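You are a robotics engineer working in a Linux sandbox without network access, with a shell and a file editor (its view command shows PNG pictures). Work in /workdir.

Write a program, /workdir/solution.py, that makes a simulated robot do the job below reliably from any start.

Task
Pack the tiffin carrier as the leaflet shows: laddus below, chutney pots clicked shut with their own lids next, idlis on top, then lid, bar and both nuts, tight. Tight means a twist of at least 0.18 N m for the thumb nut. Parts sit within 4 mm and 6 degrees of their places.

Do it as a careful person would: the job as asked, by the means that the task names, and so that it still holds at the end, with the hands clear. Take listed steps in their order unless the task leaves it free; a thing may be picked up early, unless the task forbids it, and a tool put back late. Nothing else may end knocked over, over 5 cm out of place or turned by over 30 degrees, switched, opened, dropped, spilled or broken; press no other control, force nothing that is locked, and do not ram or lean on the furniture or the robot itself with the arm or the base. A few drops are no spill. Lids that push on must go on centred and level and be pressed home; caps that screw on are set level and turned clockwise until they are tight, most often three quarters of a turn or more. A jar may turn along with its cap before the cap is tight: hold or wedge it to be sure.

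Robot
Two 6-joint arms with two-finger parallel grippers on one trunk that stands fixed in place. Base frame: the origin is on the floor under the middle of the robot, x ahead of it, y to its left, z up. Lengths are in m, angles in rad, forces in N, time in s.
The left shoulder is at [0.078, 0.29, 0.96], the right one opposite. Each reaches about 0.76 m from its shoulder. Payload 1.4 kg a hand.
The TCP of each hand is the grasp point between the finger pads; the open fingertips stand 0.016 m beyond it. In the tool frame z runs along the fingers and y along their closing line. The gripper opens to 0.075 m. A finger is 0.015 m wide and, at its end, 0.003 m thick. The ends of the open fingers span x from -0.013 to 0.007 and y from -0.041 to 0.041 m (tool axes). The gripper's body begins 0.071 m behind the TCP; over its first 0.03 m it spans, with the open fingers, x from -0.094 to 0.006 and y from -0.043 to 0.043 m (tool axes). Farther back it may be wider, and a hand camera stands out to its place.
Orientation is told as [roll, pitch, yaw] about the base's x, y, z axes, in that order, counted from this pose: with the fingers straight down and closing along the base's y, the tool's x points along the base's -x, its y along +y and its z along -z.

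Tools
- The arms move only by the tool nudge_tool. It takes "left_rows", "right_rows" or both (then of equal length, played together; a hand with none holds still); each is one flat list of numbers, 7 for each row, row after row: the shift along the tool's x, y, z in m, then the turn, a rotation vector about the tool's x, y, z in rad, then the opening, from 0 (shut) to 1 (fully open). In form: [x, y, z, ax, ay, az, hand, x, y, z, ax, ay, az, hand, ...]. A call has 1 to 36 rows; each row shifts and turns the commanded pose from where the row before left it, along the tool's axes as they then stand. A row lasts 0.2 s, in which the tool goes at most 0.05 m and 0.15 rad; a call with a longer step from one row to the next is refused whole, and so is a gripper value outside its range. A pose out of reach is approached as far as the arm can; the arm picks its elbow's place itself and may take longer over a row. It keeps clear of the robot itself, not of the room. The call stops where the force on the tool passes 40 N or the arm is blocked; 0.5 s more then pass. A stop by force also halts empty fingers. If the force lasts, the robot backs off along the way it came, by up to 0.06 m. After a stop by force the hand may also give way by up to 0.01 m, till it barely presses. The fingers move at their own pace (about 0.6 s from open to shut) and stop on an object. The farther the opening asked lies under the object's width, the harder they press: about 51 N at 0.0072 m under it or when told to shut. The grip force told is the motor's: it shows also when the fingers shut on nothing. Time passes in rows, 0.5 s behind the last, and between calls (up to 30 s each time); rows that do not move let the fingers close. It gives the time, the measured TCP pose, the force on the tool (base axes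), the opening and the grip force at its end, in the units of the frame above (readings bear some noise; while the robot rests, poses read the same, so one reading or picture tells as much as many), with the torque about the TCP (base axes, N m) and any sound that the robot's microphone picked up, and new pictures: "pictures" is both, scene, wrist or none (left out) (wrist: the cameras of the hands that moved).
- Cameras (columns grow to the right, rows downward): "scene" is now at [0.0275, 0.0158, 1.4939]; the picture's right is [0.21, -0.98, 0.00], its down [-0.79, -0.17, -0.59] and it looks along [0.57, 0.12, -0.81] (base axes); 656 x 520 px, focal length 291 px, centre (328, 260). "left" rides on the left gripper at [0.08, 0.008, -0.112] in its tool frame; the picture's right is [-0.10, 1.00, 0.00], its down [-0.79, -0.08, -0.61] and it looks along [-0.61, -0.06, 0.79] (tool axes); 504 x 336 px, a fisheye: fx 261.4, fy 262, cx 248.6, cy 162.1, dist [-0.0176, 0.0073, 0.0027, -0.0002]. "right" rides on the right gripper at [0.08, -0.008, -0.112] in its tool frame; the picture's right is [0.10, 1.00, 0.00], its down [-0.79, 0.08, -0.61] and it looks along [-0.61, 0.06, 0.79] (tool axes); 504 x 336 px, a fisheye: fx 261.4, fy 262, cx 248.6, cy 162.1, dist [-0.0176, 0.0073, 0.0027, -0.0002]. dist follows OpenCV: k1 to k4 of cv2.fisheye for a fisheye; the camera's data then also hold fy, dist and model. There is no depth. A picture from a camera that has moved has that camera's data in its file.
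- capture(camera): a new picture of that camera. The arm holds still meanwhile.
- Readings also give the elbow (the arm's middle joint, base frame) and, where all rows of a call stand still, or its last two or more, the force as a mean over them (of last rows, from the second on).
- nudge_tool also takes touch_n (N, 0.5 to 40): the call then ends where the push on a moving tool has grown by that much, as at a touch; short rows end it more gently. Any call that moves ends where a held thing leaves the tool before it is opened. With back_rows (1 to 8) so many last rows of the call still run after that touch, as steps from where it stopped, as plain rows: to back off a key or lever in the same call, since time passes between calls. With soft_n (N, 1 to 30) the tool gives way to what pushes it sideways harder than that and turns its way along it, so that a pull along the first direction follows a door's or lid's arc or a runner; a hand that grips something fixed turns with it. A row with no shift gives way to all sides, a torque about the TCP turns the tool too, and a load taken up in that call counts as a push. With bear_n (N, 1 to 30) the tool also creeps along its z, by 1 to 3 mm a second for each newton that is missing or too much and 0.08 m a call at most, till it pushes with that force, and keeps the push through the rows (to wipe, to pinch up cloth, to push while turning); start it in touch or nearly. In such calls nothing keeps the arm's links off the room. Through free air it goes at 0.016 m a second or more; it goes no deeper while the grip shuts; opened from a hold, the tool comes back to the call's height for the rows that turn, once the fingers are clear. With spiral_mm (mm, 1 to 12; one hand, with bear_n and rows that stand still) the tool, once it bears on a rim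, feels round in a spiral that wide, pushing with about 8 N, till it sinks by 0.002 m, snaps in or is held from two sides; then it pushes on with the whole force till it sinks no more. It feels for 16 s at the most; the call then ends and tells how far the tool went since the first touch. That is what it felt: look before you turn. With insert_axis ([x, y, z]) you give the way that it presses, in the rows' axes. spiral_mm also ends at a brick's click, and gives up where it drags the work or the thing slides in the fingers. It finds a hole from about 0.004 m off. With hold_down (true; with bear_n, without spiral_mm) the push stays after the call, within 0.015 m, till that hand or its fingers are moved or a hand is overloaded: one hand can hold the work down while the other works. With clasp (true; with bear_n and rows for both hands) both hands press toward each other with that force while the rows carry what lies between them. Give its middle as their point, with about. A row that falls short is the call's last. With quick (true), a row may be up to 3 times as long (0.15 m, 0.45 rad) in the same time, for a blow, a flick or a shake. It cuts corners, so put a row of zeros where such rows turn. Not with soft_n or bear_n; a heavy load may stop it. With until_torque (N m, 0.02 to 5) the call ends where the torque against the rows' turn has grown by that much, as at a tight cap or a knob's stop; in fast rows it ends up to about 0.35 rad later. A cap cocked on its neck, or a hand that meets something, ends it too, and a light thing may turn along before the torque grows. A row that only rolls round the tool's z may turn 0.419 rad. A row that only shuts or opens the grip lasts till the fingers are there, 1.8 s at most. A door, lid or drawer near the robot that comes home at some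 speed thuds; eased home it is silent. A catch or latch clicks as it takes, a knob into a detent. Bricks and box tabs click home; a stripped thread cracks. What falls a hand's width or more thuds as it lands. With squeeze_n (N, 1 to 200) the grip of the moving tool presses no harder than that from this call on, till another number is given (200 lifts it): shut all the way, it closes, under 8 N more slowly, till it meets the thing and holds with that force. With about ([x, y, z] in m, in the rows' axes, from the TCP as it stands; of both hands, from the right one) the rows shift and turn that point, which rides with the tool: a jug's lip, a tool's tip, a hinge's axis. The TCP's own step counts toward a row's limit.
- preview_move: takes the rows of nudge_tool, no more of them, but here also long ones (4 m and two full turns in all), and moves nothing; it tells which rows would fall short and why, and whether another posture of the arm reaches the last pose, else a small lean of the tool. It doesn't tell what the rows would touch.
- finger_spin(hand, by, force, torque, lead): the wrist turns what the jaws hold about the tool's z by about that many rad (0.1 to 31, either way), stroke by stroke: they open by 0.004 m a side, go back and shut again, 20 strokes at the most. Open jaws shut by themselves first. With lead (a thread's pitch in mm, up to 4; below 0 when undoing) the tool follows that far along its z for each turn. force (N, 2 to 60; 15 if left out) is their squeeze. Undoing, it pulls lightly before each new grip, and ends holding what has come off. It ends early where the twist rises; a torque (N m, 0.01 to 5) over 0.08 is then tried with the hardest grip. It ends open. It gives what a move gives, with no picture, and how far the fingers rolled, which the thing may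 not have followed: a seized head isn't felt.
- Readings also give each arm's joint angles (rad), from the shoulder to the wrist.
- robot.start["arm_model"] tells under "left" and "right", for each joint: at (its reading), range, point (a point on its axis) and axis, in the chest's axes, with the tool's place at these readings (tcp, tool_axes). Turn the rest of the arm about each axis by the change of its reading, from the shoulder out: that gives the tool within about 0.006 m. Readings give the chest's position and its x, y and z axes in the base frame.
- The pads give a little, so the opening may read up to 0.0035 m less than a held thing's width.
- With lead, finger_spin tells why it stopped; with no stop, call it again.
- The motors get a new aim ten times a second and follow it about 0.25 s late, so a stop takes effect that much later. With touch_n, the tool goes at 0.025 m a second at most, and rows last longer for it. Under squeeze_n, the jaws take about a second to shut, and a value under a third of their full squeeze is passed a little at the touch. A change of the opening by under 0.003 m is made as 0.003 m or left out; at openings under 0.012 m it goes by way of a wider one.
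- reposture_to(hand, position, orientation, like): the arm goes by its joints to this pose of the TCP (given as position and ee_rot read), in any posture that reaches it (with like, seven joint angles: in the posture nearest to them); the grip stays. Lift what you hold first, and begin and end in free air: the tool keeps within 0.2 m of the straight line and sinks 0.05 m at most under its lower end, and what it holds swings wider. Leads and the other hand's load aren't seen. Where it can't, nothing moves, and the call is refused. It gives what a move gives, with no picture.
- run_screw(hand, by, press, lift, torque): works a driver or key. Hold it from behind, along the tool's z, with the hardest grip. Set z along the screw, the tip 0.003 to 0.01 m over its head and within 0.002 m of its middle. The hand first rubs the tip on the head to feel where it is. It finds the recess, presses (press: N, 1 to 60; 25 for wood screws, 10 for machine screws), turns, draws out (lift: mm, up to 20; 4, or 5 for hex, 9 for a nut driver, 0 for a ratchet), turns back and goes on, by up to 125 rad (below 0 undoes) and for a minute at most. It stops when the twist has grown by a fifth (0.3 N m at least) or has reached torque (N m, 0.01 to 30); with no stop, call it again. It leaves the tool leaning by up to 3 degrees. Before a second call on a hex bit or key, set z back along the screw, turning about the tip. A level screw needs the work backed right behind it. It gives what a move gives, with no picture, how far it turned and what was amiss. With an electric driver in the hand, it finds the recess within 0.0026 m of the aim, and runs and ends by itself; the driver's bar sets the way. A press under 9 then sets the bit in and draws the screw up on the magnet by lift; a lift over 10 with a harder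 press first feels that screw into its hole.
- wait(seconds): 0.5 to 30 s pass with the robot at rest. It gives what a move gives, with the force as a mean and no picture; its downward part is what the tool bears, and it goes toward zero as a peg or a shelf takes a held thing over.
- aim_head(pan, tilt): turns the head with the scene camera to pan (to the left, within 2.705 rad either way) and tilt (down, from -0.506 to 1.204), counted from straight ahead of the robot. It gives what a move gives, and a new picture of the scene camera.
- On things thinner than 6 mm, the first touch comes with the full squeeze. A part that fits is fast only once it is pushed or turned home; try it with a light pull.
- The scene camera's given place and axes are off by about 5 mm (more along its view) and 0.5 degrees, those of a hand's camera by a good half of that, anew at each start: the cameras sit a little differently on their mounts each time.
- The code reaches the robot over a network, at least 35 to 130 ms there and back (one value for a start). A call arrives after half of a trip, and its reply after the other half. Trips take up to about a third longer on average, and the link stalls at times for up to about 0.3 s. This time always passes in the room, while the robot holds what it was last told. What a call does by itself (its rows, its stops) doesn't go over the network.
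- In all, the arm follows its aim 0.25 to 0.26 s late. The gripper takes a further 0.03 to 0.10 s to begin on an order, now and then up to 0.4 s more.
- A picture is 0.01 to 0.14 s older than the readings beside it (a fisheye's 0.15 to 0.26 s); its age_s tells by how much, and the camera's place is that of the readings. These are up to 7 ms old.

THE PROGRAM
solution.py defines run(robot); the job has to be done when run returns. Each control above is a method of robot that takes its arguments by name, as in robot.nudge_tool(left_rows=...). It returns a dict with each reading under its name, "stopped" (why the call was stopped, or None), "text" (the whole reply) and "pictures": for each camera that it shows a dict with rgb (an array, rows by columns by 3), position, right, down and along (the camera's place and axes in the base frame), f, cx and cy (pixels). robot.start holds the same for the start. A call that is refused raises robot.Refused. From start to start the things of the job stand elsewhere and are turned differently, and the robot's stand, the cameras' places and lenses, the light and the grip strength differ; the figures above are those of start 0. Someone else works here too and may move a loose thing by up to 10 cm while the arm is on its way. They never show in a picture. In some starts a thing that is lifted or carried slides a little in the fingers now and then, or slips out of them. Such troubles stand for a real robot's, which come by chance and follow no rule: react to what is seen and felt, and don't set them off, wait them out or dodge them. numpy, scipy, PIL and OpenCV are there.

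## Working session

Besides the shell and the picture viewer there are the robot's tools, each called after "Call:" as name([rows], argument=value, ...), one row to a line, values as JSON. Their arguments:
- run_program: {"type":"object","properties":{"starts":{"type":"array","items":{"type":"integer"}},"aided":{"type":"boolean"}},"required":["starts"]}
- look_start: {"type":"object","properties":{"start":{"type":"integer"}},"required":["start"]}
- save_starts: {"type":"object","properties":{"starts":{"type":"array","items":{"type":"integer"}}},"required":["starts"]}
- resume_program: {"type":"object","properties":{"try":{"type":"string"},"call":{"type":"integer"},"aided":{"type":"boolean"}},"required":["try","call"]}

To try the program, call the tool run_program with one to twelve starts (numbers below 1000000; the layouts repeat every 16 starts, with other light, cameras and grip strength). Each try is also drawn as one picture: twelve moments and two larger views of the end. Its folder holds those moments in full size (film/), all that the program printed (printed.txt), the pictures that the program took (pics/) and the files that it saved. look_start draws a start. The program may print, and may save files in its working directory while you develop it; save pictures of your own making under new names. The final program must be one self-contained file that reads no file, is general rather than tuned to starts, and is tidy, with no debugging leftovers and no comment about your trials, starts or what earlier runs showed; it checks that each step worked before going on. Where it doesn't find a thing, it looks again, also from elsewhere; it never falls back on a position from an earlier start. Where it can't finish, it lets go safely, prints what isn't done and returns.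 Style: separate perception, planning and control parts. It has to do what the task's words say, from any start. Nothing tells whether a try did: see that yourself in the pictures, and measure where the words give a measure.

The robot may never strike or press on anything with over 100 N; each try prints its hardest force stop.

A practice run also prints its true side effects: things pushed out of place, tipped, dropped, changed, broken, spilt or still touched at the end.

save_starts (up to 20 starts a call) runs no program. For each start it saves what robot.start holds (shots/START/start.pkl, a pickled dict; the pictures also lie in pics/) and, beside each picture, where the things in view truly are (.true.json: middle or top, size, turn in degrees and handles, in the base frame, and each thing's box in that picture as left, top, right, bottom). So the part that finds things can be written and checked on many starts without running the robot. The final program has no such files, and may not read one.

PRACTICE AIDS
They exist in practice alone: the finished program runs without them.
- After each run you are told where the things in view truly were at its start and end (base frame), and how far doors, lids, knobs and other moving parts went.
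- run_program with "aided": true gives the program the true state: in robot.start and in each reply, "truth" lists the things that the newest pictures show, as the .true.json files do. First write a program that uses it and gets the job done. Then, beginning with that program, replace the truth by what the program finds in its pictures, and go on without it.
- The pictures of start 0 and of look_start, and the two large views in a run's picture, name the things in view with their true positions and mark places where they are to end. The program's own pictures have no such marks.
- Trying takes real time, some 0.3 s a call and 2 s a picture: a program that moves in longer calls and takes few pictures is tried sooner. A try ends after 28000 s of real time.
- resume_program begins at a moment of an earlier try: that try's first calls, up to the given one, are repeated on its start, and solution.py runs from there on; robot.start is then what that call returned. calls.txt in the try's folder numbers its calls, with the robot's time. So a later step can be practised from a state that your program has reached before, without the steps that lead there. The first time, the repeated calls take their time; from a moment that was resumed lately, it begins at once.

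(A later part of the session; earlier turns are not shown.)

```bash
cd /workdir && cat src/d_picture.py; cat dev/harness.py dev/trial.py dev/lib.py build.sh
```

```text
# =====================================================================================
# Perception 1: single pictures. Finds the edges of a part and fits its pose to them.
# =====================================================================================

SHADES = {"orange": (0.7, 0.0, -0.7), "pale": (0.0, 0.7, -0.7), "green": (-0.5, 0.8, -0.3),
          "red": (0.8, -0.4, -0.4), "purple": (-0.5, -0.3, 0.8), "dark": (-0.4, -0.3, -0.7)}
SHADE_ROW = {name: i for i, name in enumerate([*SHADES, "steel", "shiny"])}
GLARE_ROW = len(SHADE_ROW)
TRAY_RGB = np.array([105.0, 92.0, 141.0])
HUES = {"purple": (0.13, 0.40), "wood": (0.33, -0.25), "orange": (0.56, -0.85), "red": (0.95, 0.0),
        "green": (-0.45, -0.5), "grey": (0.0, 0.0)}     # log of red and of blue over green
LEAST_CONTRAST = np.array([5.0, 2.5, 3.0, 4.0, 6.0, 7.0, 2.5, 2.5])   # of an edge, for each shade
PIXEL_NOISE = 0.5


def joined(edges):
    points, along, out = (np.vstack([edge[i] for edge in edges]) for i in range(3))
    return points, along, out, np.concatenate([np.full(len(edge[0]), SHADE_ROW[edge[3]]) for edge in edges])


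def hidden(points, eye, cans, margin):
    """Which points cannot be seen from the eye because a can, grown by the margin, is in the way."""
    if len(cans) == 0:
        return np.zeros(len(points), bool)
    d = (eye - points)[:, None]
    o = points[:, None, :2] - cans[:, :2]
    a, b, c = (d[..., :2] ** 2).sum(-1) + 1e-12, (o * d[..., :2]).sum(-1), (o ** 2).sum(-1)

    def crossing(radius):
        root = np.sqrt(np.maximum(b * b - a * (c - np.maximum(radius, 0) ** 2), 0))
        return (-b - root) / a, (-b + root) / a

    rise = np.maximum(d[..., 2], 1e-6)
    first, last = crossing(cans[:, 3] + margin)
    first = np.maximum(np.maximum(first, (cans[:, 4] - margin - points[:, 2:]) / rise), 0)
    last = np.minimum(np.minimum(last, (cans[:, 5] + margin - points[:, 2:]) / rise), 1)
    bore_first, bore_last = crossing(np.where(cans[:, 2] > 0, cans[:, 2] - margin, 0))
    return ((first < last) & ~((first >= bore_first) & (last <= bore_last))).any(1)


def colour_gains(shot):
    """Gains that give the trays their usual colour, and the number of pixels they rest on."""
    rgb = cv2.GaussianBlur(np.asarray(shot["rgb"], np.float32)[..., :3], (0, 0), 1.5)
    r, g, b = np.moveaxis(np.log(rgb + 6), 2, 0)
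    purple = (r + b - 2 * g > 0.3) & (b > r) & (g > 3.5)
    if purple.sum() < 500:
        return np.ones(3), 0
    return TRAY_RGB / np.median(rgb[purple], 0), int(purple.sum())


class Picture:
    def __init__(self, camera, shot, gains):
        self.camera = camera
        self.stated = camera_pose(shot)
        self.focal = np.array([shot["f"], shot.get("fy", shot["f"])], float)
        self.centre = np.array([shot["cx"], shot["cy"]], float)
        self.fisheye = shot.get("dist")
        self.rgb = cv2.GaussianBlur(np.asarray(shot["rgb"], np.float32)[..., :3], (0, 0), 0.7) * np.float32(gains)
        chroma = np.linalg.norm(self.rgb - self.rgb.mean(2, keepdims=True), axis=2)
        level = (self.rgb / np.float32(gains)).mean(2)
        glare = 0.45 * np.log(level + 20) + 0.4 * np.clip((level - 230) / 20, 0, 1)     # px by which bright things swell
        self.shades = np.vstack([self.rgb @ np.float32(v) for v in SHADES.values()] + [-chroma, -chroma, glare])
        self.free = np.zeros(self.rgb.shape[:2], np.uint8)
        self.free[3:-3, 3:-3] = 1
        if self.fisheye is not None:
            v, u = np.indices(self.free.shape)
            self.free[np.hypot(u - self.centre[0], v - self.centre[1]) > self.focal[0]] = 0

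    def lens(self, angle):
        square, k = np.minimum(angle ** 2, 2.5), self.fisheye
        return 1 + square * (k[0] + square * (k[1] + square * (k[2] + square * k[3])))

    def pixel(self, points):
        """Pixels of points that are given in the camera's frame."""
        if self.fisheye is None:
            return points[..., :2] / np.maximum(points[..., 2:], 1e-3) * self.focal + self.centre
        r = np.hypot(points[..., 0], points[..., 1]) + 1e-12
        angle = np.arctan2(r, points[..., 2])
        return points[..., :2] * (angle * self.lens(angle) / r)[..., None] * self.focal + self.centre

    def ray(self, pixels):
        m = (np.asarray(pixels, float) - self.centre) / self.focal
        if self.fisheye is None:
            return unit(np.concatenate([m, np.ones_like(m[..., :1])], -1))
        angle = r = np.linalg.norm(m, axis=-1) + 1e-12
        for _ in range(4):
            angle = r / self.lens(angle)
        return np.concatenate([m * (np.sin(angle) / r)[..., None], np.cos(angle)[..., None]], -1)

    def cover(self, spheres, margin):
        """Marks what lies behind these spheres (camera's frame) as out of sight."""
        distance = np.linalg.norm(spheres[:, :3], axis=1)
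        near = (spheres[:, 2] > 0.25 * distance) & (distance > 1.3 * spheres[:, 3])
        sizes = self.focal[0] * spheres[:, 3] / (distance if self.fisheye is not None else np.abs(spheres[:, 2]) + 1e-6)
        for at, size in zip(self.pixel(spheres[near, :3]), sizes[near]):
            cv2.circle(self.free, (int(round(at[0])), int(round(at[1]))), int(1.05 * size + margin), 0, -1)

    def index(self, pixels):
        return tuple(np.clip(np.round(pixels[..., i]), 0, self.free.shape[1 - i] - 1).astype(int) for i in (1, 0))

    def is_free(self, pixels):
        return self.free[self.index(pixels)] > 0

    def has_colour(self, pixels, colour):
        rgb = self.rgb[self.index(pixels)]
        level, logs = rgb.mean(-1), np.log(rgb + 6)
        hue = logs[..., [0, 2]] - logs[..., 1:2]
        nearest = np.array(list(HUES))[np.linalg.norm(hue[..., None, :] - list(HUES.values()), axis=-1).argmin(-1)]
        if colour == "white":
            return (nearest == "grey") & (level > 115)
        if colour == "black":
            return ((nearest == "grey") | (nearest == "purple")) & (level < 60)
        return nearest == colour

    def line_strength(self, points, across):
        """How clearly a thin line runs through these points (camera's frame)."""
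        at = [self.pixel(points + k * across) for k in (-0.003, -0.0007, 0.0007, 0.003)]
        levels = np.log(np.array([self.rgb[self.index(a)].mean(-1) + 10 for a in at]))
        return np.abs(np.diff(levels, axis=0)).sum(0) - np.abs(levels[0] - levels[3]), self.is_free(at[1])

    def shade_at(self, pixels, rows):
        rows_each = self.free.shape[0]
        v = np.clip(pixels[..., 1], 0, rows_each - 1) + rows * rows_each
        return cv2.remap(self.shades, np.float32(pixels[..., 0]), np.float32(v), cv2.INTER_LINEAR,
                         borderMode=cv2.BORDER_REPLICATE)

    def project_edges(self, points, along, out):
        """Pixels, tangents and outward normals of edge points given in the camera's frame."""
        at = self.pixel(points)
        tangent = unit(self.pixel(points + 1e-4 * along) - at)
        normal = tangent[..., ::-1] * [1, -1]
        normal *= np.sign((normal * (self.pixel(points + 1e-4 * out) - at)).sum(-1, keepdims=True) + 1e-15)
        return at, tangent, normal

    def falls(self, scan, tangent, rows):
        """How fast a shade falls outward along each scan line."""
        profile = sum(self.shade_at(scan + k * tangent[:, None], rows) for k in (-1.2, 0.0, 1.2)) / 3
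        return (profile[:, :-4] - profile[:, 4:]) / 2

    @staticmethod
    def best_peaks(fall, least, steps, weights):
        before, middle, after = fall[:, :-2], fall[:, 1:-1], fall[:, 2:]
        score = np.where((middle >= before) & (middle > after) & (middle > least), middle, 0) * weights
        best = np.arange(len(fall)), score.argmax(1)
        fine = 0.25 * (before - after)[best] / np.minimum((before - 2 * middle + after)[best], -1e-6)
        return steps[best[1]] + fine, score[best] > 0

    def seek_edges(self, at, tangent, normal, rows, reach):
        """How far outward the best edge lies from each pixel, within reach; NaN where there is none."""
        steps = np.arange(-reach - 1.5, reach + 1.6, 0.5)
        scan, steps = at[:, None] + steps[:, None] * normal[:, None], steps[3:-3]
        weights = self.is_free(scan[:, 3:-3]) * np.exp(-0.5 * (steps / reach) ** 2)
        fall, bright = self.falls(scan, tangent, rows[:, None]), 110 * np.abs(self.falls(scan, tangent, GLARE_ROW))
        fall = np.where(rows[:, None] == SHADE_ROW["shiny"], np.hypot(np.maximum(fall, 0), bright), fall)
        offset, found = self.best_peaks(fall, LEAST_CONTRAST[rows, None], steps, weights)
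        if reach < 3.6:
            grey_offset, on_grey = self.best_peaks(bright, 2.5, steps, weights)
            on_grey &= ~found & (rows == SHADE_ROW["steel"])
            offset, found = np.where(on_grey, grey_offset, offset), found | on_grey
        inner, outer = self.shade_at(at[:, None] + (offset[:, None] + [-2.5, 2.5])[..., None] * normal[:, None], GLARE_ROW).T
        return np.where(found, offset - (inner - outer), np.nan)


def rough_tray_pose(picture, guess, doubt):
    """The pose near a poor guess that has purple inside the tray's rim and wood round it, and its doubt."""
    points, _, out, _ = joined(Tray().outline(None))
    pixels = np.moveaxis(np.indices(picture.free.shape)[::-1], 0, -1)
    signs = (np.float32(picture.has_colour(pixels, "purple")) - picture.has_colour(pixels, "wood")) * picture.free
    dice, best, spread = np.random.default_rng(0), np.zeros(6), 1.5 * doubt
    for margin in (0.024, 0.016, 0.010, 0.007, 0.005, 0.004):
        offs = dice.multivariate_normal(best, spread, 700, check_valid="ignore")
        R = Rotation.from_rotvec(offs[:, 3:]).as_matrix().transpose(0, 2, 1)
        scores = -0.002 * (offs @ np.linalg.pinv(doubt) * offs).sum(1)
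        for k in (-1.0, -0.4, 0.4, 1.0):
            seen = apply(guess, (points + k * margin * out) @ R + offs[:, None, :3])
            scores -= np.sign(k) * signs[picture.index(picture.pixel(seen))].mean(1) / 4
        elite = offs[np.argsort(-scores)[:35]]
        best, spread = elite.mean(0), 1.5 * np.cov(elite.T) + 0.002 * doubt
    return guess @ small_move(best), spread + 0.01 * doubt


class Sighting:
    """The pose of a part in the camera's frame, fitted to its edges in one picture."""

    def __init__(self, picture, part, guess, doubt, shown):
        self.pose, self.support, self.share = guess, 0, 0.0
        self.expected = 0
        reach = None
        while reach != 2.0:
            R = self.pose[:3, :3]
            points, along, out, rows = (a[shown] for a in joined(part.outline(inverse(self.pose)[:3, 3])))
            seen = apply(self.pose, points)
            at, tangent, normal = picture.project_edges(seen, along @ R.T, out @ R.T)
            scale = picture.focal[0] / np.linalg.norm(seen, axis=1)
            if reach is None:
                reach = self.first_reach(points, scale, doubt)
            else:
                reach = max(0.6 * reach, 2.0)
            free = picture.is_free(at)
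            offset = picture.seek_edges(at, tangent, normal, rows, reach)
            found = free & ~np.isnan(offset)
            self.expected = int(free.sum())
            if found.sum() < 6:
                return
            edge = at[found] + offset[found, None] * normal[found]
            planes = unit(np.cross(picture.ray(edge), along[found] @ R.T))
            planes *= (np.sign((planes * (out[found] @ R.T)).sum(1)) * scale[found])[:, None]
            spacing = np.median(np.linalg.norm(np.diff(at, axis=0), axis=1))
            for width in (reach / 2, reach / 3, max(reach / 5, 0.6)):
                miss = (planes * apply(self.pose, points[found])).sum(1)
                local = planes @ self.pose[:3, :3]
                J = np.c_[local, np.cross(points[found], local)]
                weight = min(spacing / 3, 1.0) / (1 + (miss / (2 * width)) ** 2) ** 2 / max(width * 0.8, PIXEL_NOISE) ** 2
                H, slope = self.information(J, miss, weight, normal[found])
                moved = move_of(inverse(guess) @ self.pose)
                step = doubt @ np.linalg.solve(np.eye(6) + H @ doubt, H @ moved - slope) - moved
                self.pose = guess @ small_move(moved + step)
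        values, axes = np.linalg.eigh(H)
        sure = values > 1e-9 * values[-1]
        self.rows = (axes[:, sure] * np.sqrt(values[sure])).T
        self.rest = -(axes[:, sure] / np.sqrt(values[sure])).T @ (slope + H @ step)
        self.support = int((np.abs(miss + J @ step) < 0.8).sum())
        self.share = self.support / self.expected

    @staticmethod
    def first_reach(points, scale, doubt):
        spread = [np.trace(G @ doubt @ G.T) for G in (np.c_[np.eye(3), -skew(p)] for p in points[::7])]
        return float(np.clip(2.0 * np.sqrt(max(spread)) * np.median(scale), 3.5, 40.0))

    @staticmethod
    def information(J, miss, weight, normals):
        """Normal equations, less what a common bias of the edges or of the shape could explain."""
        bias = np.c_[0.25 * np.ones(len(J)), 0.12 * normals, J * np.r_[[0.00012] * 3, [0.002] * 3]]
        A = np.c_[J, miss]
        cross = A.T @ (bias * weight[:, None])
        M = A.T @ (A * weight[:, None]) - cross @ np.linalg.solve(np.eye(9) + bias.T @ (bias * weight[:, None]), cross.T)
        return M[:6, :6], M[:6, 6]


"""Dev only: logs calls, snapshots the world at each picture, checkpoints the job for resume_program."""
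import pickle, time, glob, os, traceback, builtins
import allcode
from allcode import *
np.set_printoptions(precision=1, suppress=True, linewidth=220)
STD = ('clock', 'left_', 'right_', 'chest', 'head pan', 'stops so', 'left joints allow', 'right joints allow', 'taken')
class Proxy:
    def __init__(s, robot): s._r = robot; s.start = robot.start; s.Refused = robot.Refused; s.n = 0; s.clock = robot.start['clock']; s.log = open('calls.pkl', 'wb'); s.truth = {}; s.seen = []; s.job = None
    def __reduce__(s): return (str, ('robot',))
    def __getattr__(s, name):
        def call(**kw):
            r = getattr(s._r, name)(**kw); s.n += 1; s.clock = r.get('clock', s.clock)
            if r.get('truth'): s.truth = s.seen = r['truth']
            ex = [l for l in r['text'].split('\n') if not l.startswith(STD)]
            if ex or r.get('stopped'): say('   >>', name, r.get('stopped'), ex)
            pickle.dump((s.n, name, kw, r), s.log); s.log.flush()
            return r
        return call
R = None; VERBOSE = dict(move=True, look=True)
def say(*a): print('[%d]' % R.n, *a, file=LOG, flush=True)
def tell(*a): say(*a); print('[%d]' % R.n, *a)
def mm(v): return np.round(np.asarray(v) * 1e3, 1)
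def instrument():
    snaps = open('snaps.pkl', 'wb'); moves = open('moves.pkl', 'wb')
    develop, observe = World.develop, World.observe
    def develop2(w, cam, shot):
        pickle.dump((R.n, cam, None, w), snaps); snaps.flush(); return develop(w, cam, shot)
    def observe2(w, p, tries=1):
        c0 = w.camera(p); before = {t: t.pose for t in w.things}; observe(w, p, tries); d = move_of(inverse(c0) @ w.camera(p))
        def one(t):
            g = gap(before[t], t.pose)
            return '%s%s%.0f%s' % (t.part.name[:3] + ('C' if isinstance(t.part, Cap) else ''), {'seen': ':', 'missed': '!'}[t.sight], t.share * 100, '(%.1f,%.1f)' % (g[0] * 1e3, np.degrees(g[1])) if g[0] > .0007 or t.holder else '')
        if VERBOSE['look']: say('look', p.camera[0], 'cam %.1fmm %.2fdeg' % (np.linalg.norm(d[:3]) * 1e3, np.degrees(np.linalg.norm(d[3:]))), ' '.join(one(t) for t in w.things if t.sight != 'unseen'))
    World.develop, World.observe = develop2, observe2
    fj, pulse, settle = Hand.follow_joints, Hand.pulse, Hand.settle
    def fj2(h, way, free=True):
        q0, st = h.arm.q, h.friction.state.copy(); fj(h, way, free); k = h.arm.kin; e = h.arm.q - way[-1]; T = k.tool(way[-1]); A = k.tool(h.arm.q)
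        pickle.dump((R.n, 'follow', h.name, way, h.arm.q, st, h.friction.state.copy(), str(h.held)), moves); moves.flush()
        if VERBOSE['move']: say('  move', h.name[0], len(way), mm(h.at[:3, 3]).round(), 'err', mm(A[:3, 3] - T[:3, 3]), '%.1fdeg' % np.degrees(gap(A, T)[1]), 'dq', mm(e).round(), 'bend %.2f' % (h.arm.q[2] + k.zero[2] + np.pi / 2), 'F', h.reply[h.name + '_ft_force'], 'w', mm(h.width))
    def pulse2(h, step):
        q0, st = h.arm.q, h.friction.stick.copy(); pulse(h, step)
        pickle.dump((R.n, 'pulse', h.name, q0, step, h.arm.q, st, h.friction.state.copy(), str(h.held)), moves); moves.flush()
        if VERBOSE['move']: say('     pulse', mm(step), 'got', mm(h.arm.q - q0))
    def settle2(h, goal, tol, point=np.zeros(3), tries=12):
        n = R.n; e0 = tol.error(h.at, goal, point) * tol.limits; ok = settle(h, goal, tol, point, tries)
        say('  settle', ok, R.n - n, 'pulses', mm(e0), '->', mm(tol.error(h.at, goal, point) * tol.limits)); return ok
    allcode.print = tell
    press = Hand.press
    def press2(h, force, point):
        a = apply(h.at, point); r = press(h, force, point); say('  press', force, r, 'moved', mm(apply(h.at, point) - a), h.reply[h.name + '_ft_force']); return r
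    Hand.press = press2
    Hand.follow_joints, Hand.pulse, Hand.settle = fj2, pulse2, settle2
def checkpoint(job, tag):
    pickle.dump((R.n, R.clock, tag, job), open('ck_%04d.pkl' % R.n, 'wb')); say('CHECKPOINT', tag)
def restore(robot):
    for f in sorted(glob.glob('/workdir/runs/*/ck_*.pkl'), reverse=True):
        try: n, clock, tag, job = pickle.load(open(f, 'rb'))
        except Exception: continue
        if abs(clock - robot.start['clock']) < 0.25 and all(np.abs(a.q - np.array(robot.start[h + '_joint angles'])[JOINT_SLOTS]).max() < 0.004 for h, a in job.world.arms.items()):
            job.robot = robot
            for h in job.hands.values(): h.robot = robot
            robot.n = n; print('restored', f, tag); return job, tag
    raise SystemExit('no checkpoint')
def main(robot, name):
    global R, LOG
    LOG = open('log.txt', 'w'); pickle.dump(robot.start, open('start.pkl', 'wb'))
    R = Proxy(robot); instrument(); t = time.time()
    import trial
    try:
        job, tag = restore(R) if robot.start['clock'] > 0 else (Packer(R), None)
        getattr(trial, name)(job, tag)
    except Exception: traceback.print_exc(file=LOG); LOG.flush(); print(traceback.format_exc()[-500:])
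    print('calls', R.n, 'clock', R.clock, 'real %.0f' % (time.time() - t), 'cpu %.0f' % time.process_time())
from harness import *
import harness
def show(job):
    for t in job.world.things: say('  ', t, mm(job.world.where(t)[:3, 3]), '%.1f' % np.degrees(yaw_of(t.pose)), '%.2f' % job.seat_votes.get(t, 0))
def rel(job, thing, goal): return mm(move_of(inverse(goal.pose) @ job.world.where(thing)))
def true_stack(job):
    T = harness.R.seen; f = [x for x in T if x['name'] == 'tiffin frame']
    if not f: return ''
    F = flat_pose(*f[0]['centre'][:2], .74, np.radians(f[0]['yaw'])); out = ['frame %s %s|' % (mm(F[:2, 3]), f[0]['yaw'])]
    for x in T:
        p = apply(inverse(F), x['centre'])
        if np.hypot(*p[:2]) < .085 and x is not f[0]: out.append('%s(%.0f,%.0f,z%.0f%s%s)' % (x['name'].split()[-1], *(p[:2] * 1e3), (x['foot_top_z'][0] - .74) * 1e3, ',y%.0f' % wrap(x['yaw'] - f[0]['yaw'], 180) if x['size'][0] > .1 else '', ',t%s' % x['tilt'] if x['tilt'] else ''))
    return ' '.join(out)
def steps(job, tag, upto=99):
    if tag == 'surveyed': job.stack, job.busy, tag = [], None, 0; [setattr(h, 'way_out', None) for h in job.hands.values()]
    for i, (name, step, *args) in enumerate(job.steps()):
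        if i > (-1 if tag is None else tag) and i <= upto:
            say('STEP', i, name); job.persist(step, *args); checkpoint(job, i); say('TRUE', true_stack(job))
    print(true_stack(job))
def s7(job, tag): steps(job, tag, 7)
def s11(job, tag): steps(job, tag, 11)
import glob, pickle, sys, time
sys.path.insert(0,'/workdir/dev')
from allcode import *
import allcode
def stream(f):
    with open(f,'rb') as h:
        while True:
            try: yield pickle.load(h)
            except EOFError: return
def rundir(run): return sorted(glob.glob('/workdir/runs/%s*'%run))[0]
def snaps(run,want=None):
    C={n:r for n,_,_,r in stream(rundir(run)+'/calls.pkl') if r.get('pictures') and (want is None or n in want)}
    return {n:(cam,C[n]['pictures'][cam],w) for n,cam,_,w in stream(rundir(run)+'/snaps.pkl') if n in C}
def ck(run,n=''): return pickle.load(open(sorted(glob.glob(rundir(run)+'/ck_%s*.pkl'%n))[-1],'rb'))[3]
np.set_printoptions(precision=2,suppress=True,linewidth=220)
def overlay(w,pic,sc=2,things=None,rot=True):
    im=cv2.resize((255*(np.clip(pic.rgb[...,::-1],0,255)/255.)**.75).astype(np.uint8),None,fx=sc,fy=sc,interpolation=cv2.INTER_CUBIC)
    e=cv2.resize(pic.free,None,fx=sc,fy=sc,interpolation=cv2.INTER_NEAREST); im[cv2.morphologyEx(e,cv2.MORPH_GRADIENT,np.ones((2,2),np.uint8))>0]=(255,200,0)
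    for t in things or w.things:
        if t.lost or t.covered: continue
        T=w.where(t); sh=w.shown(pic,t.part,T,[t])
        if not sh.any(): continue
        T=inverse(w.camera(pic))@T; X,D,O,rows=(a[sh] for a in joined(t.part.outline(inverse(T)[:3,3])))
        at,ta,n=pic.project_edges(apply(T,X),D@T[:3,:3].T,O@T[:3,:3].T); off=pic.seek_edges(at,ta,n,rows,2.0)
        for a,o,f in zip(at,off,pic.is_free(at)):
            if f: cv2.circle(im,tuple(np.round(((a+.5)*sc-.5)*16).astype(int)),int(8+2*sc),(0,255,0) if abs(o)<.8 else (0,0,255),-1,cv2.LINE_AA,shift=4)
    return cv2.rotate(im,cv2.ROTATE_180) if rot and pic.camera!='scene' else im
def tile(a,cols,out='/workdir/dev/v.png'):
    h=max(i.shape[0] for i in a); w=max(i.shape[1] for i in a); a=[np.pad(i,((0,h-i.shape[0]),(0,w-i.shape[1]),(0,0))) for i in a]
    while len(a)%cols: a.append(a[0]*0)
    cv2.imwrite(out,np.vstack([np.hstack(a[i:i+cols]) for i in range(0,len(a),cols)]))
#!/bin/sh
# dev build: ./build.sh dev NAME  (NAME = function in dev/trial.py) ; final: ./build.sh
cd /workdir
cat src/[a-z]_*.py > dev/allcode.py
if [ "$1" = dev ]; then
printf 'import sys; sys.path.insert(0, "/workdir/dev")\nimport harness\ndef run(robot): harness.main(robot, "%s")\n' "$2" > solution.py
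else cp dev/allcode.py solution.py; fi
python3 -m pyflakes dev/allcode.py 2>/dev/null || python3 -m py_compile dev/allcode.py
```

```bash
cd /workdir && for s in 2 3; do grep -n -E "press|>>|STEP 1[0-3]|TRUE" runs/017_start$s/log.txt | sed -n '1,200p' | awk 'BEGIN{p=0} /STEP 10/{p=1} /STEP 14/{p=0} p' | cut -c1-260 | head -40; done; grep -h ">>" runs/017_start*/log.txt | cut -c1-200 | sed 's/^\[[0-9]*\]//' | sort | uniq -c | sort -rn | head -20
```

```text
287:[265] STEP 10 the green pot's lid
310:[286] TRUE frame [370. -20.] -47.0| tin(-1,1,z9,y0) tin(-1,1,z54,y0) laddu(-23,-21,z15,t1) laddu(-29,24,z12,t8) laddu(21,23,z14,t2) laddu(22,-20,z15,t1) pot(-28,1,z60) pot(27,1,z60)
311:[286] STEP 11 the green pot's lid
318:[292]   press 8 False moved [ 0.1 -0.1  0.1] [1.9, 2.1, 0.7]
319:[293]   press 14 False moved [-0.1 -0.1 -0.1] [1.1, 2.5, 0.9]
320:[294]   press 20 False moved [ 0.1  0.  -0.1] [1.4, 2.0, 1.8]
321:[295]   press 26 False moved [ 0.1 -0.4 -0.2] [1.0, 0.2, 1.5]
322:[296]   press 32 False moved [ 0.2 -0.1  0.1] [4.2, 4.8, 1.3]
327:[298] TRUE frame [370. -20.] -47.0| tin(-1,1,z9,y0) tin(-1,1,z54,y0) laddu(-23,-21,z15,t1) laddu(-29,24,z12,t8) laddu(21,23,z14,t2) laddu(21,-21,z15,t1) pot(-28,1,z60) pot(27,1,z60)
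328:[298] STEP 12 the red pot's lid
349:[318] TRUE frame [370. -20.] -47.0| tin(-1,1,z9,y0) tin(-1,1,z54,y0) laddu(-23,-21,z15,t1) laddu(-29,24,z12,t8) laddu(21,23,z14,t2) laddu(21,-21,z15,t1) pot(-28,1,z60) pot(27,1,z60)
350:[318] STEP 13 the red pot's lid
357:[324]   press 8 False moved [-0.1 -0.2  0. ] [0.6, 0.2, 0.3]
358:[325]   press 14 False moved [-0.2 -0.  -0.3] [0.4, -0.1, 0.8]
359:[326]    >> nudge_tool None ['heard: snap']
360:[326]   press 20 False moved [-0.2  0.2 -1. ] [-0.6, -0.8, 1.6]
361:[327]   press 26 False moved [ 0.1 -0.1 -0.1] [-2.9, -1.1, 0.0]
362:[328]   press 32 False moved [ 0.3 -0.1 -0.2] [-1.8, -1.0, 0.1]
367:[330] TRUE frame [370. -20.] -47.0| tin(-1,1,z9,y0) tin(-1,1,z54,y0) laddu(-23,-21,z15,t1) laddu(-29,24,z12,t8) laddu(21,23,z14,t2) laddu(21,-21,z14,t1) pot(-28,1,z60) pot(27,1,z60)
399:[358] TRUE frame [370. -20.] -47.0| tin(-1,1,z9,y0) tin(-1,1,z54,y-1) tin(0,0,z99,y-1) laddu(-23,-21,z15,t1) laddu(-29,24,z12,t8) laddu(21,23,z14,t2) laddu(21,-21,z15,t1) pot(-28,1,z60) pot(27,1,z60)
427:[383] TRUE frame [370. -20.] -47.0| tin(-1,1,z9,y0) tin(-1,1,z54,y0) tin(-0,1,z99,y0) laddu(-23,-21,z15,t1) laddu(-29,24,z12,t8) idli(-23,23,z105) laddu(21,23,z14,t2) laddu(22,-20,z15,t1) pot(-28,1,z60) pot(27,1,z60)
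450:[402] TRUE frame [370. -20.] -47.0| tin(-1,1,z9,y0) tin(-1,1,z54,y0) tin(-0,1,z99,y0) laddu(-23,-21,z15) laddu(-29,24,z12,t7) idli(-23,23,z105) laddu(21,23,z14,t1) idli(25,22,z105) laddu(22,-20,z15,t1) pot(-28,1,z60) pot(27,1,z60)
474:[422] TRUE frame [370. -20.] -47.0| tin(-1,1,z9,y0) tin(-1,1,z54,y0) tin(-0,1,z99,y0) laddu(-23,-21,z15) laddu(-29,24,z12,t7) idli(-23,23,z105) laddu(21,23,z14,t1) idli(25,22,z105) laddu(22,-20,z15,t1) idli(-24,-21,z105) pot(-28,1,z60) pot(27,1,z60)
507:[451] TRUE frame [370. -20.] -47.0| tin(-1,1,z9,y0) tin(-1,1,z54,y0) tin(-0,1,z99,y0) laddu(-23,-21,z15) idli(23,-23,z105) laddu(-29,24,z12,t7) idli(-23,23,z105) laddu(21,23,z14,t1) idli(25,22,z105) laddu(22,-20,z15,t1) idli(-24,-21,z105) pot(-28,1,z60) po
537:[477] TRUE frame [370. -20.] -47.0| tin(-1,1,z9,y0) tin(-1,1,z54,y0) tin(-0,1,z99,y0) lid(0,0,z144,y-1) laddu(-23,-21,z15) idli(23,-23,z105) laddu(-29,24,z12,t7) idli(-23,23,z105) laddu(21,23,z14,t1) idli(25,22,z105) laddu(22,-20,z15,t1) idli(-24,-21,z105)
570:[506] TRUE frame [370. -20.] -47.0| tin(-1,1,z9,y0) tin(-1,1,z54,y0) tin(-0,1,z99,y0) lid(0,0,z144,y-1) laddu(-23,-21,z15) idli(23,-23,z105) laddu(-29,24,z12,t7) idli(-23,23,z105) laddu(22,23,z14,t1) idli(25,22,z105) laddu(22,-20,z15,t1) idli(-24,-21,z105)
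349:[322] STEP 10 the green pot's lid
370:[341] TRUE frame [367. -59.] 126.0| tin(-1,-1,z9,y0) tin(-1,-1,z54,y0) laddu(23,23,z14,t3) laddu(25,-27,z14,t2) laddu(-23,-22,z14,t3) pot(27,-1,z60) pot(-28,-1,z60) lid(27,-1,z82)
371:[341] STEP 11 the green pot's lid
377:[347]   press 8 False moved [0.1 0.  0.1] [1.1, 1.8, 0.7]
378:[348]   press 14 False moved [ 0.  -0.  -0.3] [-0.2, -0.6, 0.9]
379:[349]   press 20 False moved [0.1 0.2 0.1] [3.0, 1.7, 2.1]
380:[350]    >> nudge_tool None ['heard: snap']
381:[350]   press 26 False moved [-0.6  0.4 -1.1] [-0.3, 0.1, 0.4]
382:[351]   press 32 False moved [ 0.5  0.3 -0.1] [1.3, 2.1, 2.3]
387:[353] TRUE frame [367. -59.] 126.0| tin(-1,-1,z9,y0) tin(-1,-1,z54,y0) laddu(23,23,z14,t3) laddu(25,-27,z14,t2) laddu(-23,-22,z14,t3) pot(27,-1,z60) pot(-28,-1,z60) lid(27,-1,z81)
388:[353] STEP 12 the red pot's lid
408:[372] TRUE frame [367. -59.] 126.0| tin(-1,-1,z9,y0) tin(-1,-1,z54,y0) laddu(23,23,z14,t3) laddu(25,-27,z14,t2) laddu(-23,-22,z14,t3) pot(27,-1,z60) pot(-28,-2,z60) lid(27,-1,z81) lid(-28,-2,z82)
409:[372] STEP 13 the red pot's lid
418:[380]   press 8 False moved [ 0.2 -0.3 -0. ] [-1.6, -0.1, 0.5]
419:[381]   press 14 False moved [-0.   0.  -0.2] [-2.0, -2.3, -0.5]
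420:[382]   press 20 False moved [ 0.1  0.  -0.3] [-1.4, -0.9, 1.1]
421:[383]    >> nudge_tool None ['heard: snap']
422:[383]   press 26 False moved [-0.2 -0.2 -1. ] [-3.0, -2.0, -0.1]
423:[384]   press 32 False moved [-0.1  0.2 -0.2] [-1.3, -1.3, 1.5]
428:[386] TRUE frame [367. -59.] 126.0| tin(-1,-1,z9,y0) tin(-1,-1,z54,y0) laddu(23,23,z14,t3) laddu(24,-28,z14,t2) laddu(-23,-22,z14,t3) pot(27,-1,z60) pot(-28,-2,z60) lid(27,-1,z81) lid(-28,-2,z81)
459:[413] TRUE frame [367. -59.] 126.0| tin(-1,-1,z9,y0) tin(-1,-1,z54,y0) tin(0,0,z99,y-1) laddu(23,23,z14,t3) laddu(24,-28,z14,t2) laddu(-23,-22,z14,t3) pot(27,-1,z60) pot(-28,-2,z60) lid(27,-1,z81)
491:[441] TRUE frame [367. -59.] 126.0| tin(-1,-1,z9,y0) tin(0,-1,z54,y0) tin(0,-1,z99,y0) laddu(22,22,z13,t4) laddu(25,-28,z14,t2) laddu(-24,-22,z14,t2) idli(21,-21,z105) pot(27,-1,z60) pot(-28,-2,z60) lid(27,-1,z81)
524:[470] TRUE frame [367. -59.] 126.0| tin(-1,-1,z9,y0) tin(-1,-1,z54,y0) tin(0,0,z99,y-1) laddu(23,22,z13,t4) laddu(25,-27,z14,t2) idli(-22,-17,z97,t30) laddu(-24,-22,z14,t2) idli(21,-21,z105) pot(27,-1,z60) pot(-28,-2,z60) lid(27,-1,z81)
550:[492] TRUE frame [367. -59.] 126.0| tin(-1,-1,z9,y0) tin(-1,-1,z54,y0) tin(0,0,z99,y-1) laddu(23,22,z13,t4) laddu(25,-27,z14,t2) idli(-22,-17,z97,t30) laddu(-24,-22,z14,t2) idli(21,-21,z105) idli(23,24,z105) pot(27,-1,z60) pot(-28,-2,z60) lid(27,-1,z81)
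574:[512] TRUE frame [367. -59.] 126.0| tin(-1,-1,z9,y0) tin(-1,-1,z54,y0) tin(0,-1,z99,y0) laddu(23,22,z13,t4) idli(-22,22,z105) laddu(25,-27,z14,t2) idli(-22,-20,z99,t25) laddu(-24,-22,z14,t2) idli(21,-21,z105) idli(23,24,z105) pot(27,-1,z60) pot(-28,-2,z60)
627:[560] TRUE frame [367. -59.] 126.0| tin(-1,-1,z9,y0) tin(-1,-1,z54,y0) tin(0,-1,z99,y0) lid(0,0,z144,y-1) laddu(23,22,z13,t4) idli(-22,22,z105) laddu(25,-27,z14,t2) idli(-22,-20,z99,t25) laddu(-24,-22,z14,t2) idli(21,-21,z105) idli(24,23,z105) pot(27,-1,z6
659:[588] TRUE frame [367. -59.] 126.0| tin(-1,-1,z9,y0) tin(-1,-1,z54,y0) tin(0,-1,z99,y0) lid(0,0,z144,y-1) laddu(23,22,z13,t5) idli(-22,22,z105) laddu(25,-27,z14,t2) idli(-22,-20,z99,t25) laddu(-24,-22,z14,t1) idli(21,-21,z105) pot(27,-1,z60) pot(-28,-2,z60
     11     >> nudge_tool None ['heard: snap']
      1     >> nudge_tool stopped in row 7 (right hand): the held thing left the tool; the commanded pose is now the measured one ['stopped in row 7 (right hand): the held thing left the tool; the comman
```

```bash
cd /workdir && for s in 2 3 4 5 7 8; do echo "== $s"; grep -E "press|>>|STEP 1[0-3]" runs/017_start$s/log.txt | cut -c1-120 | awk '{printf "%s | ", $0} END{print ""}' | sed 's/  */ /g; s/moved//g; s/False//g; s/nudge_tool None//g' | cut -c1-1100; done; ls runs/017_start2 | head -50; sed -n 285,327p runs/017_start2/log.txt | cut -c1-230
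```

```text
== 2
[265] STEP 10 the green pot's lid | [286] STEP 11 the green pot's lid | [292] press 8   [ 0.1 -0.1 0.1] [1.9, 2.1, 0.7] | [293] press 14   [-0.1 -0.1 -0.1] [1.1, 2.5, 0.9] | [294] press 20   [ 0.1 0. -0.1] [1.4, 2.0, 1.8] | [295] press 26   [ 0.1 -0.4 -0.2] [1.0, 0.2, 1.5] | [296] press 32   [ 0.2 -0.1 0.1] [4.2, 4.8, 1.3] | [298] STEP 12 the red pot's lid | [318] STEP 13 the red pot's lid | [324] press 8   [-0.1 -0.2 0. ] [0.6, 0.2, 0.3] | [325] press 14   [-0.2 -0. -0.3] [0.4, -0.1, 0.8] | [326] >>  ['heard: snap'] | [326] press 20   [-0.2 0.2 -1. ] [-0.6, -0.8, 1.6] | [327] press 26   [ 0.1 -0.1 -0.1] [-2.9, -1.1, 0.0] | [328] press 32   [ 0.3 -0.1 -0.2] [-1.8, -1.0, 0.1] | 
== 3
[322] STEP 10 the green pot's lid | [341] STEP 11 the green pot's lid | [347] press 8   [0.1 0. 0.1] [1.1, 1.8, 0.7] | [348] press 14   [ 0. -0. -0.3] [-0.2, -0.6, 0.9] | [349] press 20   [0.1 0.2 0.1] [3.0, 1.7, 2.1] | [350] >>  ['heard: snap'] | [350] press 26   [-0.6 0.4 -1.1] [-0.3, 0.1, 0.4] | [351] press 32   [ 0.5 0.3 -0.1] [1.3, 2.1, 2.3] | [353] STEP 12 the red pot's lid | [372] STEP 13 the red pot's lid | [380] press 8   [ 0.2 -0.3 -0. ] [-1.6, -0.1, 0.5] | [381] press 14   [-0. 0. -0.2] [-2.0, -2.3, -0.5] | [382] press 20   [ 0.1 0. -0.3] [-1.4, -0.9, 1.1] | [383] >>  ['heard: snap'] | [383] press 26   [-0.2 -0.2 -1. ] [-3.0, -2.0, -0.1] | [384] press 32   [-0.1 0.2 -0.2] [-1.3, -1.3, 1.5] | 
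== 4
[291] STEP 10 the green pot's lid | [309] STEP 11 the green pot's lid | [318] press 8   [-0.2 0.1 0.2] [-0.5, -1.6, -0.2] | [319] press 14   [ 0.5 -0.5 -0.2] [-1.0, -0.7, 0.6] | [320] press 20   [ 0.5 -0.3 -0.1] [0.7, -0.3, 2.2] | [321] >>  ['heard: snap'] | [321] press 26   [ 0.5 -0.7 -1.1] [-1.5, -0.4, 0.8] | [322] press 32   [-0.1 0.1 -0.2] [-1.7, -1.0, 1.8] | [324] STEP 12 the red pot's lid | [348] STEP 13 the red pot's lid | [354] press 8   [-0.1 -0.3 0. ] [-1.0, -0.6, -0.3] | [355] press 14   [-0.2 0.1 -0.2] [-1.0, -0.9, 0.3] | [356] press 20   [ 0.1 -0.9 -0.1] [-1.3, -0.3, 0.9] | [357] >>  ['heard: snap'] | [357] press 26   [-0.4 0.4 -0.8] [2.8, 2.8, 0.1] | [358] press 32   [-0.5 -0.1 -0.3] [-1.5, 0.5, 0.9] | 
== 5
[250] >> nudge_tool stopped in row 7 (right hand): the held thing left the tool; the commanded pose is now the measur | [297] STEP 10 the green pot's lid | [322] STEP 11 the green pot's lid | [329] press 8   [-0. -0.1 0.3] [0.9, 0.4, 1.1] | [330] press 14   [-0.5 0.5 -0.3] [0.6, -0.5, 1.1] | [331] >>  ['heard: snap'] | [331] press 20   [-0.2 0.3 -1.2] [0.5, 0.1, 2.0] | [332] press 26   [ 0.4 -0.4 -0.1] [-4.0, -3.4, -0.3] | [333] press 32   [ 0.1 -0. -0. ] [-0.5, -0.5, 1.6] | [335] STEP 12 the red pot's lid | [355] STEP 13 the red pot's lid | [361] press 8   [-0.2 0.3 0.1] [-1.0, -0.5, 0.8] | [362] press 14   [-0.2 0.2 -0.1] [-0.5, -0.9, 1.8] | [363] press 20   [-0.2 -0.1 -0.2] [-2.0, 0.1, 1.3] | [364] >>  ['heard: snap'] | [364] press 26   [-0.2 0.1 -1.3] [-4.3, -3.2, -0.7] | [365] press 32   [-0.1 0. -0.2] [-1.4, -1.2, 0.3] | 
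== 7
[259] STEP 10 the green pot's lid | [276] STEP 11 the green pot's lid | [283] press 8   [-0.1 -0.1 0.1] [0.7, 0.7, 1.3] | [284] press 14   [-0.6 0.2 -0.2] [2.4, 1.7, 2.7] | [285] >>  ['heard: snap'] | [285] press 20   [-0.5 -0.6 -1. ] [1.0, 1.9, -0.1] | [286] press 26   [-0.1 -0.3 -0.3] [-1.8, -3.0, -0.9] | [287] press 32   [ 0. 0.3 -0.3] [0.0, 1.1, 1.4] | [289] STEP 12 the red pot's lid | [317] STEP 13 the red pot's lid | [325] press 8   [-0.3 -0. 0. ] [2.1, 2.7, 0.8] | [326] press 14   [-0.1 -0.1 -0.3] [0.7, 1.0, 2.0] | [327] press 20   [-0.2 -0.4 0.2] [-3.4, -3.8, -0.1] | [328] >>  ['heard: snap'] | [328] press 26   [-0.2 -0.2 -1.3] [-1.4, -1.6, 1.0] | [329] press 32   [-0.2 0.2 0.3] [3.4, 3.8, 1.5] | 
== 8
[265] STEP 10 the green pot's lid | [289] STEP 11 the green pot's lid | [297] press 8   [-0.3 -0.2 0.1] [1.6, 1.2, -0.3] | [298] press 14   [-0.2 -0.2 -0.3] [-2.7, -3.0, 0.0] | [299] press 20   [-0.1 0.1 -0.1] [-0.4, -1.1, 0.8] | [300] >>  ['heard: snap'] | [300] press 26   [ 0.1 0.2 -0.9] [-0.4, 0.5, 0.7] | [301] press 32   [ 0.2 -0.4 -0. ] [1.7, -0.1, 1.5] | [303] STEP 12 the red pot's lid | [327] STEP 13 the red pot's lid | [334] press 8   [-0.2 -0.2 0.1] [-3.6, -2.7, 0.6] | [335] press 14   [-0. -0. -0.1] [1.0, 0.5, 1.7] | [336] >>  ['heard: snap'] | [336] press 20   [-0.2 0.3 -1. ] [-0.2, -0.6, 0.5] | [337] press 26   [-0.1 -0.1 -0.1] [-0.8, -0.1, 1.5] | [338] press 32   [-0.1 -0.2 -0.1] [-1.1, 0.2, 2.1] | 
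calls.pkl
calls.txt
ck_0060.pkl
ck_0082.pkl
ck_0113.pkl
ck_0135.pkl
ck_0155.pkl
ck_0177.pkl
ck_0197.pkl
ck_0223.pkl
ck_0242.pkl
ck_0265.pkl
ck_0286.pkl
ck_0298.pkl
ck_0318.pkl
ck_0330.pkl
ck_0358.pkl
ck_0383.pkl
ck_0402.pkl
ck_0422.pkl
ck_0451.pkl
ck_0477.pkl
ck_0506.pkl
film
film.png
log.txt
moves.pkl
pics
printed.txt
snaps.pkl
solution.py
start.pkl
[265] CHECKPOINT 9
[265] TRUE frame [370. -20.] -47.0| tin(-1,1,z9,y0) tin(-1,1,z54,y0) laddu(-23,-21,z15,t1) laddu(-29,24,z12,t8) laddu(21,23,z14,t2) laddu(22,-20,z15,t1) pot(-28,1,z60) pot(27,1,z60)
[265] STEP 10 the green pot's lid
[266]   move r 22 [ 546. -273.  798.] err [ 0.5 -1.8 -0. ] 0.2deg dq [-3.  1. -2.  0.  1. -4.] bend 1.15 F [1.0, 0.1, -1.2] w 60.6
[267] look r cam 1.3mm 0.14deg tra:95 fra:67 idl:73 idl:83 redC:100 greC:82 bar:81 nut:90 idl:73 nut:90 pot:68
[268]   move r 7 [ 544. -273.  763.] err [-1.4 -1.2 -0.7] 0.2deg dq [-2. -1.  4.  1.  0. -2.] bend 1.18 F [-3.2, 0.5, -1.2] w 60.6
[269]      pulse [ 0.   1.4  0.  -7.3 -2.7  0. ] got [ 0.5  0.1 -0.6 -2.6 -2.6 -0. ]
[269]   settle True 1 pulses [ 1.5  0.4 -0.3  0.7 -3.9 -0.7] -> [ 0.8  0.  -0.6 -1.5 -0.9 -1.4]
[270] look r cam 1.1mm 0.09deg tra:100 fra:79 idl:60 idl:100 idl:67 redC:100 greC:72 bar:70 nut:74 idl:67 nut:81
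[272]   move r 7 [ 544. -271.  797.] err [-0.3 -0.2 -0.2] 0.1deg dq [-1. -2.  4. -4. -1. -2.] bend 1.16 F [-2.0, 1.0, -1.9] w 48.8
[273] look r cam 0.3mm 0.08deg tra:95 fra:73 idl:70 idl:87 redC:95 greC:59(0.4,1.4) bar:82 nut:90 idl:73 nut:88 pot:76
[274]   move r 28 [352.  -6. 878.] err [-1.6 -1.7 -0.3] 0.5deg dq [-0. -2.  3.  6.  1.  1.] bend 1.31 F [0.0, -0.2, -1.6] w 48.8
[275] look r cam 0.6mm 0.10deg tra:100 fra:68 red:90 gre!0(1.0,1.2) pot:86 div:81
[276]      pulse [  0.    1.3  -3.6 -11.8  -0.9  15. ] got [ -2.1   0.5  -1.2 -12.6  -0.7  13.8]
[276]   settle True 1 pulses [  2.1   2.4   0.3   5.6  -7.2 -20.3] -> [-0.1  0.6  0.  -0.3 -3.6 -7.7]
[277]   move r 7 [356.  -3. 851.] err [1.5 1.1 1.2] 0.4deg dq [ 1.  0. -6.  1.  3. -2.] bend 1.37 F [3.4, 2.2, 0.2] w 48.8
[278] look r cam 0.0mm 0.10deg tra:88 greC!0(0.0,0.0) red:81 pot:84 div:83
[279]      pulse [  0.    3.5   3.9   5.8  -2.3 -14.1] got [ -0.3   2.8   2.7   2.3  -4.4 -15.3]
[280]      pulse [0.  1.6 0.  4.9 1.9 0. ] got [-0.4 -0.7  0.9  0.6  4.   0. ]
[281]      pulse [ 0.   1.7  0.   3.4 -2.5  0. ] got [-0.5  1.1 -0.2  2.3 -0.4  0. ]
[281]   settle True 3 pulses [-2.2 -1.6 -2.5 -2.4  6.2 13.2] -> [-0.6  0.  -0.3  1.6  3.3  0.3]
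[282]   move r 4 [356.  -3. 848.] err [2.6 1.2 8.3] 0.8deg dq [ -2. -13. -13.  13.  -0.   1.] bend 1.38 F [-0.7, -0.1, 2.2] w 48.8
[285]   move r 7 [356.  -3. 877.] err [-0.7 -0.3 -0.6] 0.1deg dq [ 1. -0.  2. -0.  1.  0.] bend 1.32 F [3.7, 1.6, 0.8] w 53.8
[286] look r cam 0.5mm 0.08deg tra:100 fra:61(0.7,0.8) greC!18(1.0,0.8) red:85 pot:87 div:82
[286] CHECKPOINT 10
[286] TRUE frame [370. -20.] -47.0| tin(-1,1,z9,y0) tin(-1,1,z54,y0) laddu(-23,-21,z15,t1) laddu(-29,24,z12,t8) laddu(21,23,z14,t2) laddu(22,-20,z15,t1) pot(-28,1,z60) pot(27,1,z60)
[286] STEP 11 the green pot's lid
[287]   move r 32 [358.   2. 876.] err [2.1 1.3 2.3] 0.7deg dq [-1. -3. -4. -4.  1.  2.] bend 1.14 F [-0.6, -0.3, -1.5] w 0.0
[288] look r cam 0.3mm 0.07deg tra:98 tra:100 fra:67(2.3,0.3) idl:94 idl:80 idl:97 redC:100 greC:92(3.5,6.4) bar:76 idl:93 nut:52 pot:74(2.6,0.2) div:86
[289]   move r 7 [362.   4. 855.] err [1.  0.5 0.5] 0.4deg dq [ 0. -2.  1. -4.  3.  0.] bend 0.98 F [0.8, 1.7, 0.6] w 0.0
[290]      pulse [ 0.   2.3  2.7  0.  -2.3 -1.8] got [ 0.6  2.8  1.7 -0.1 -1.2 -2.8]
[290]   settle True 1 pulses [-1.  -0.5 -1.4 -1.3  6.1 -0.2] -> [-0.3 -0.  -0.   0.8  2.1 -3.1]
[291]   move r 3 [362.   3. 851.] err [-0.1  0.2  2.3] 0.2deg dq [ 1. -4. -3.  5.  2. -0.] bend 0.99 F [1.4, 0.4, 1.5] w 0.0
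[292]   press 8 False moved [ 0.1 -0.1  0.1] [1.9, 2.1, 0.7]
[293]   press 14 False moved [-0.1 -0.1 -0.1] [1.1, 2.5, 0.9]
[294]   press 20 False moved [ 0.1  0.  -0.1] [1.4, 2.0, 1.8]
[295]   press 26 False moved [ 0.1 -0.4 -0.2] [1.0, 0.2, 1.5]
[296]   press 32 False moved [ 0.2 -0.1  0.1] [4.2, 4.8, 1.3]
[297]   move r 6 [361.   3. 876.] err [-0.8  0.3 -0.1] 0.1deg dq [ 2. -4.  6. -4. -1. -0.] bend 0.93 F [-1.4, -1.4, -0.8] w 0.0
[298] look r cam 0.6mm 0.09deg tra:100 tra:100 fra:67(2.6,0.6) idl:100 idl:93 idl:97 redC:98 greC:100(1.4,3.5) bar:71 idl:97 nut:55 pot:68(2.4,0.5) div:92
[298] click False
[298] CHECKPOINT 11
[298] TRUE frame [370. -20.] -47.0| tin(-1,1,z9,y0) tin(-1,1,z54,y0) laddu(-23,-21,z15,t1) laddu(-29,24,z12,t8) laddu(21,23,z14,t2) laddu(21,-21,z15,t1) pot(-28,1,z60) pot(27,1,z60)
```

```bash
cd /workdir && cat dev/ov.py dev/oz.py dev/seq.py && python3 dev/ov.py 1 3 017_start2:270:273:275:278:286:288:298
```

```text
# usage: ov.py scale cols run:call ...   overlay of the belief after the look
exec(open('/workdir/dev/lib.py').read())
ims=[]
for spec in sys.argv[3:]:
    run,*ns=spec.split(':'); ns=list(map(int,ns)); S=snaps(run,ns)
    for n in ns:
        cam,shot,w=S[n]; p=w.develop(cam,shot); w.observe(p,2); im=overlay(w,p,2)
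        im=cv2.resize(im,(int(504*float(sys.argv[1])),int(336*float(sys.argv[1]))),interpolation=cv2.INTER_AREA); cv2.putText(im,'%s %d'%(run,n),(5,18),0,.55,(0,255,255),2); ims.append(im)
tile(ims,int(sys.argv[2]))
# usage: oz.py cols half(mm at the point) size run:call,call:what   zoom on rod tips (raw left, overlay dots)
exec(open('/workdir/dev/lib.py').read())
def zoom_at(w,p,P,half,size,things=None,dots=True):
    C=inverse(w.camera(p)); c=p.pixel(apply(C,P)); h=half*p.focal[0]/np.linalg.norm(apply(C,P)); s=size/(2*h)
    im=(255*(np.clip(p.rgb[...,::-1],0,255)/255.)**.7).astype(np.uint8)
    im=cv2.warpAffine(im,np.array([[s,0,size/2-s*c[0]],[0,s,size/2-s*c[1]]]),(size,size),flags=cv2.INTER_CUBIC)
    for t in (things or w.things) if dots else []:
        if t.covered: continue
        T=w.where(t); sh=w.shown(p,t.part,T,[t]); T=C@T; X=joined(t.part.outline(inverse(T)[:3,3]))[0][sh]
        for a in p.pixel(apply(T,X)): cv2.circle(im,tuple(np.round(((a-c)*s+size/2)*16).astype(int)),20,(0,255,255) if isinstance(t.part,Frame) else (0,255,0),-1,cv2.LINE_AA,shift=4)
    return cv2.rotate(im,cv2.ROTATE_180) if p.camera!='scene' else im
if __name__=='__main__':
  ims=[]
  for spec in sys.argv[4:]:
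    run,*ns=spec.split(':'); ns=list(map(int,ns)); S=snaps(run,ns)
    for n in ns:
        cam,shot,w=S[n]; p=w.develop(cam,shot); w.observe(p,2)
        for s in (1,-1):
            im=zoom_at(w,p,apply(w.all(Frame)[0].pose,[s*ROD_X,0,ROD_TOP-.004]),float(sys.argv[2])/1e3,int(sys.argv[3])); cv2.putText(im,'%d'%n,(5,18),0,.55,(0,255,255),2); ims.append(im)
  tile(ims,int(sys.argv[1]))
# usage: seq.py scale cols run n0 n1 [show calls]  : replays the looks n0..n1 with the present code
exec(open('/workdir/dev/lib.py').read())
class H:
    def __init__(s,w): s.w=w
    def look(s,tries): p=s.w.develop(s.cam,s.shot); s.w.observe(p,tries); return p
    held=property(lambda s:next((t for t in s.w.things if t.holder==s.cam),None)); at=property(lambda s:s.w.arms[s.cam].tool())
def seq(run,n0,n1,show,sc,ims):
  S=snaps(run,range(n0,n1+1)); w=None
  for n,(cam,shot,s) in S.items():
    if w is None: w=s; h=H(w); j=Handler.__new__(Handler); j.world=w
    for k in HANDS: a,b=w.arms[k],s.arms[k]; a.q,a.side,a.opening=b.q,b.side,b.opening
    h.cam,h.shot=cam,shot; before={t:t.pose for t in w.things}; p=j.look(h,2)
    print(n,' '.join('%s%s%.0f(%.1f,%.1f)'%(t.part.name[:3],{'seen':':','missed':'!','unseen':'?'}[t.sight],100*t.share,gap(before[t],t.pose)[0]*1e3,np.degrees(gap(before[t],t.pose)[1])) for t in w.things if t.holder or t.packed and t.sight!='unseen'))
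    if n in show:
        im=cv2.resize(overlay(w,p,2),(int(504*sc),int(336*sc)),interpolation=cv2.INTER_AREA); cv2.putText(im,'%s %d'%(run,n),(5,18),0,.55,(0,255,255),2); ims.append(im)
if __name__=='__main__':
    ims=[]; seq(sys.argv[3],int(sys.argv[4]),int(sys.argv[5]),list(map(int,sys.argv[6:])),float(sys.argv[1]),ims)
    if ims: tile(ims,int(sys.argv[2]))
```

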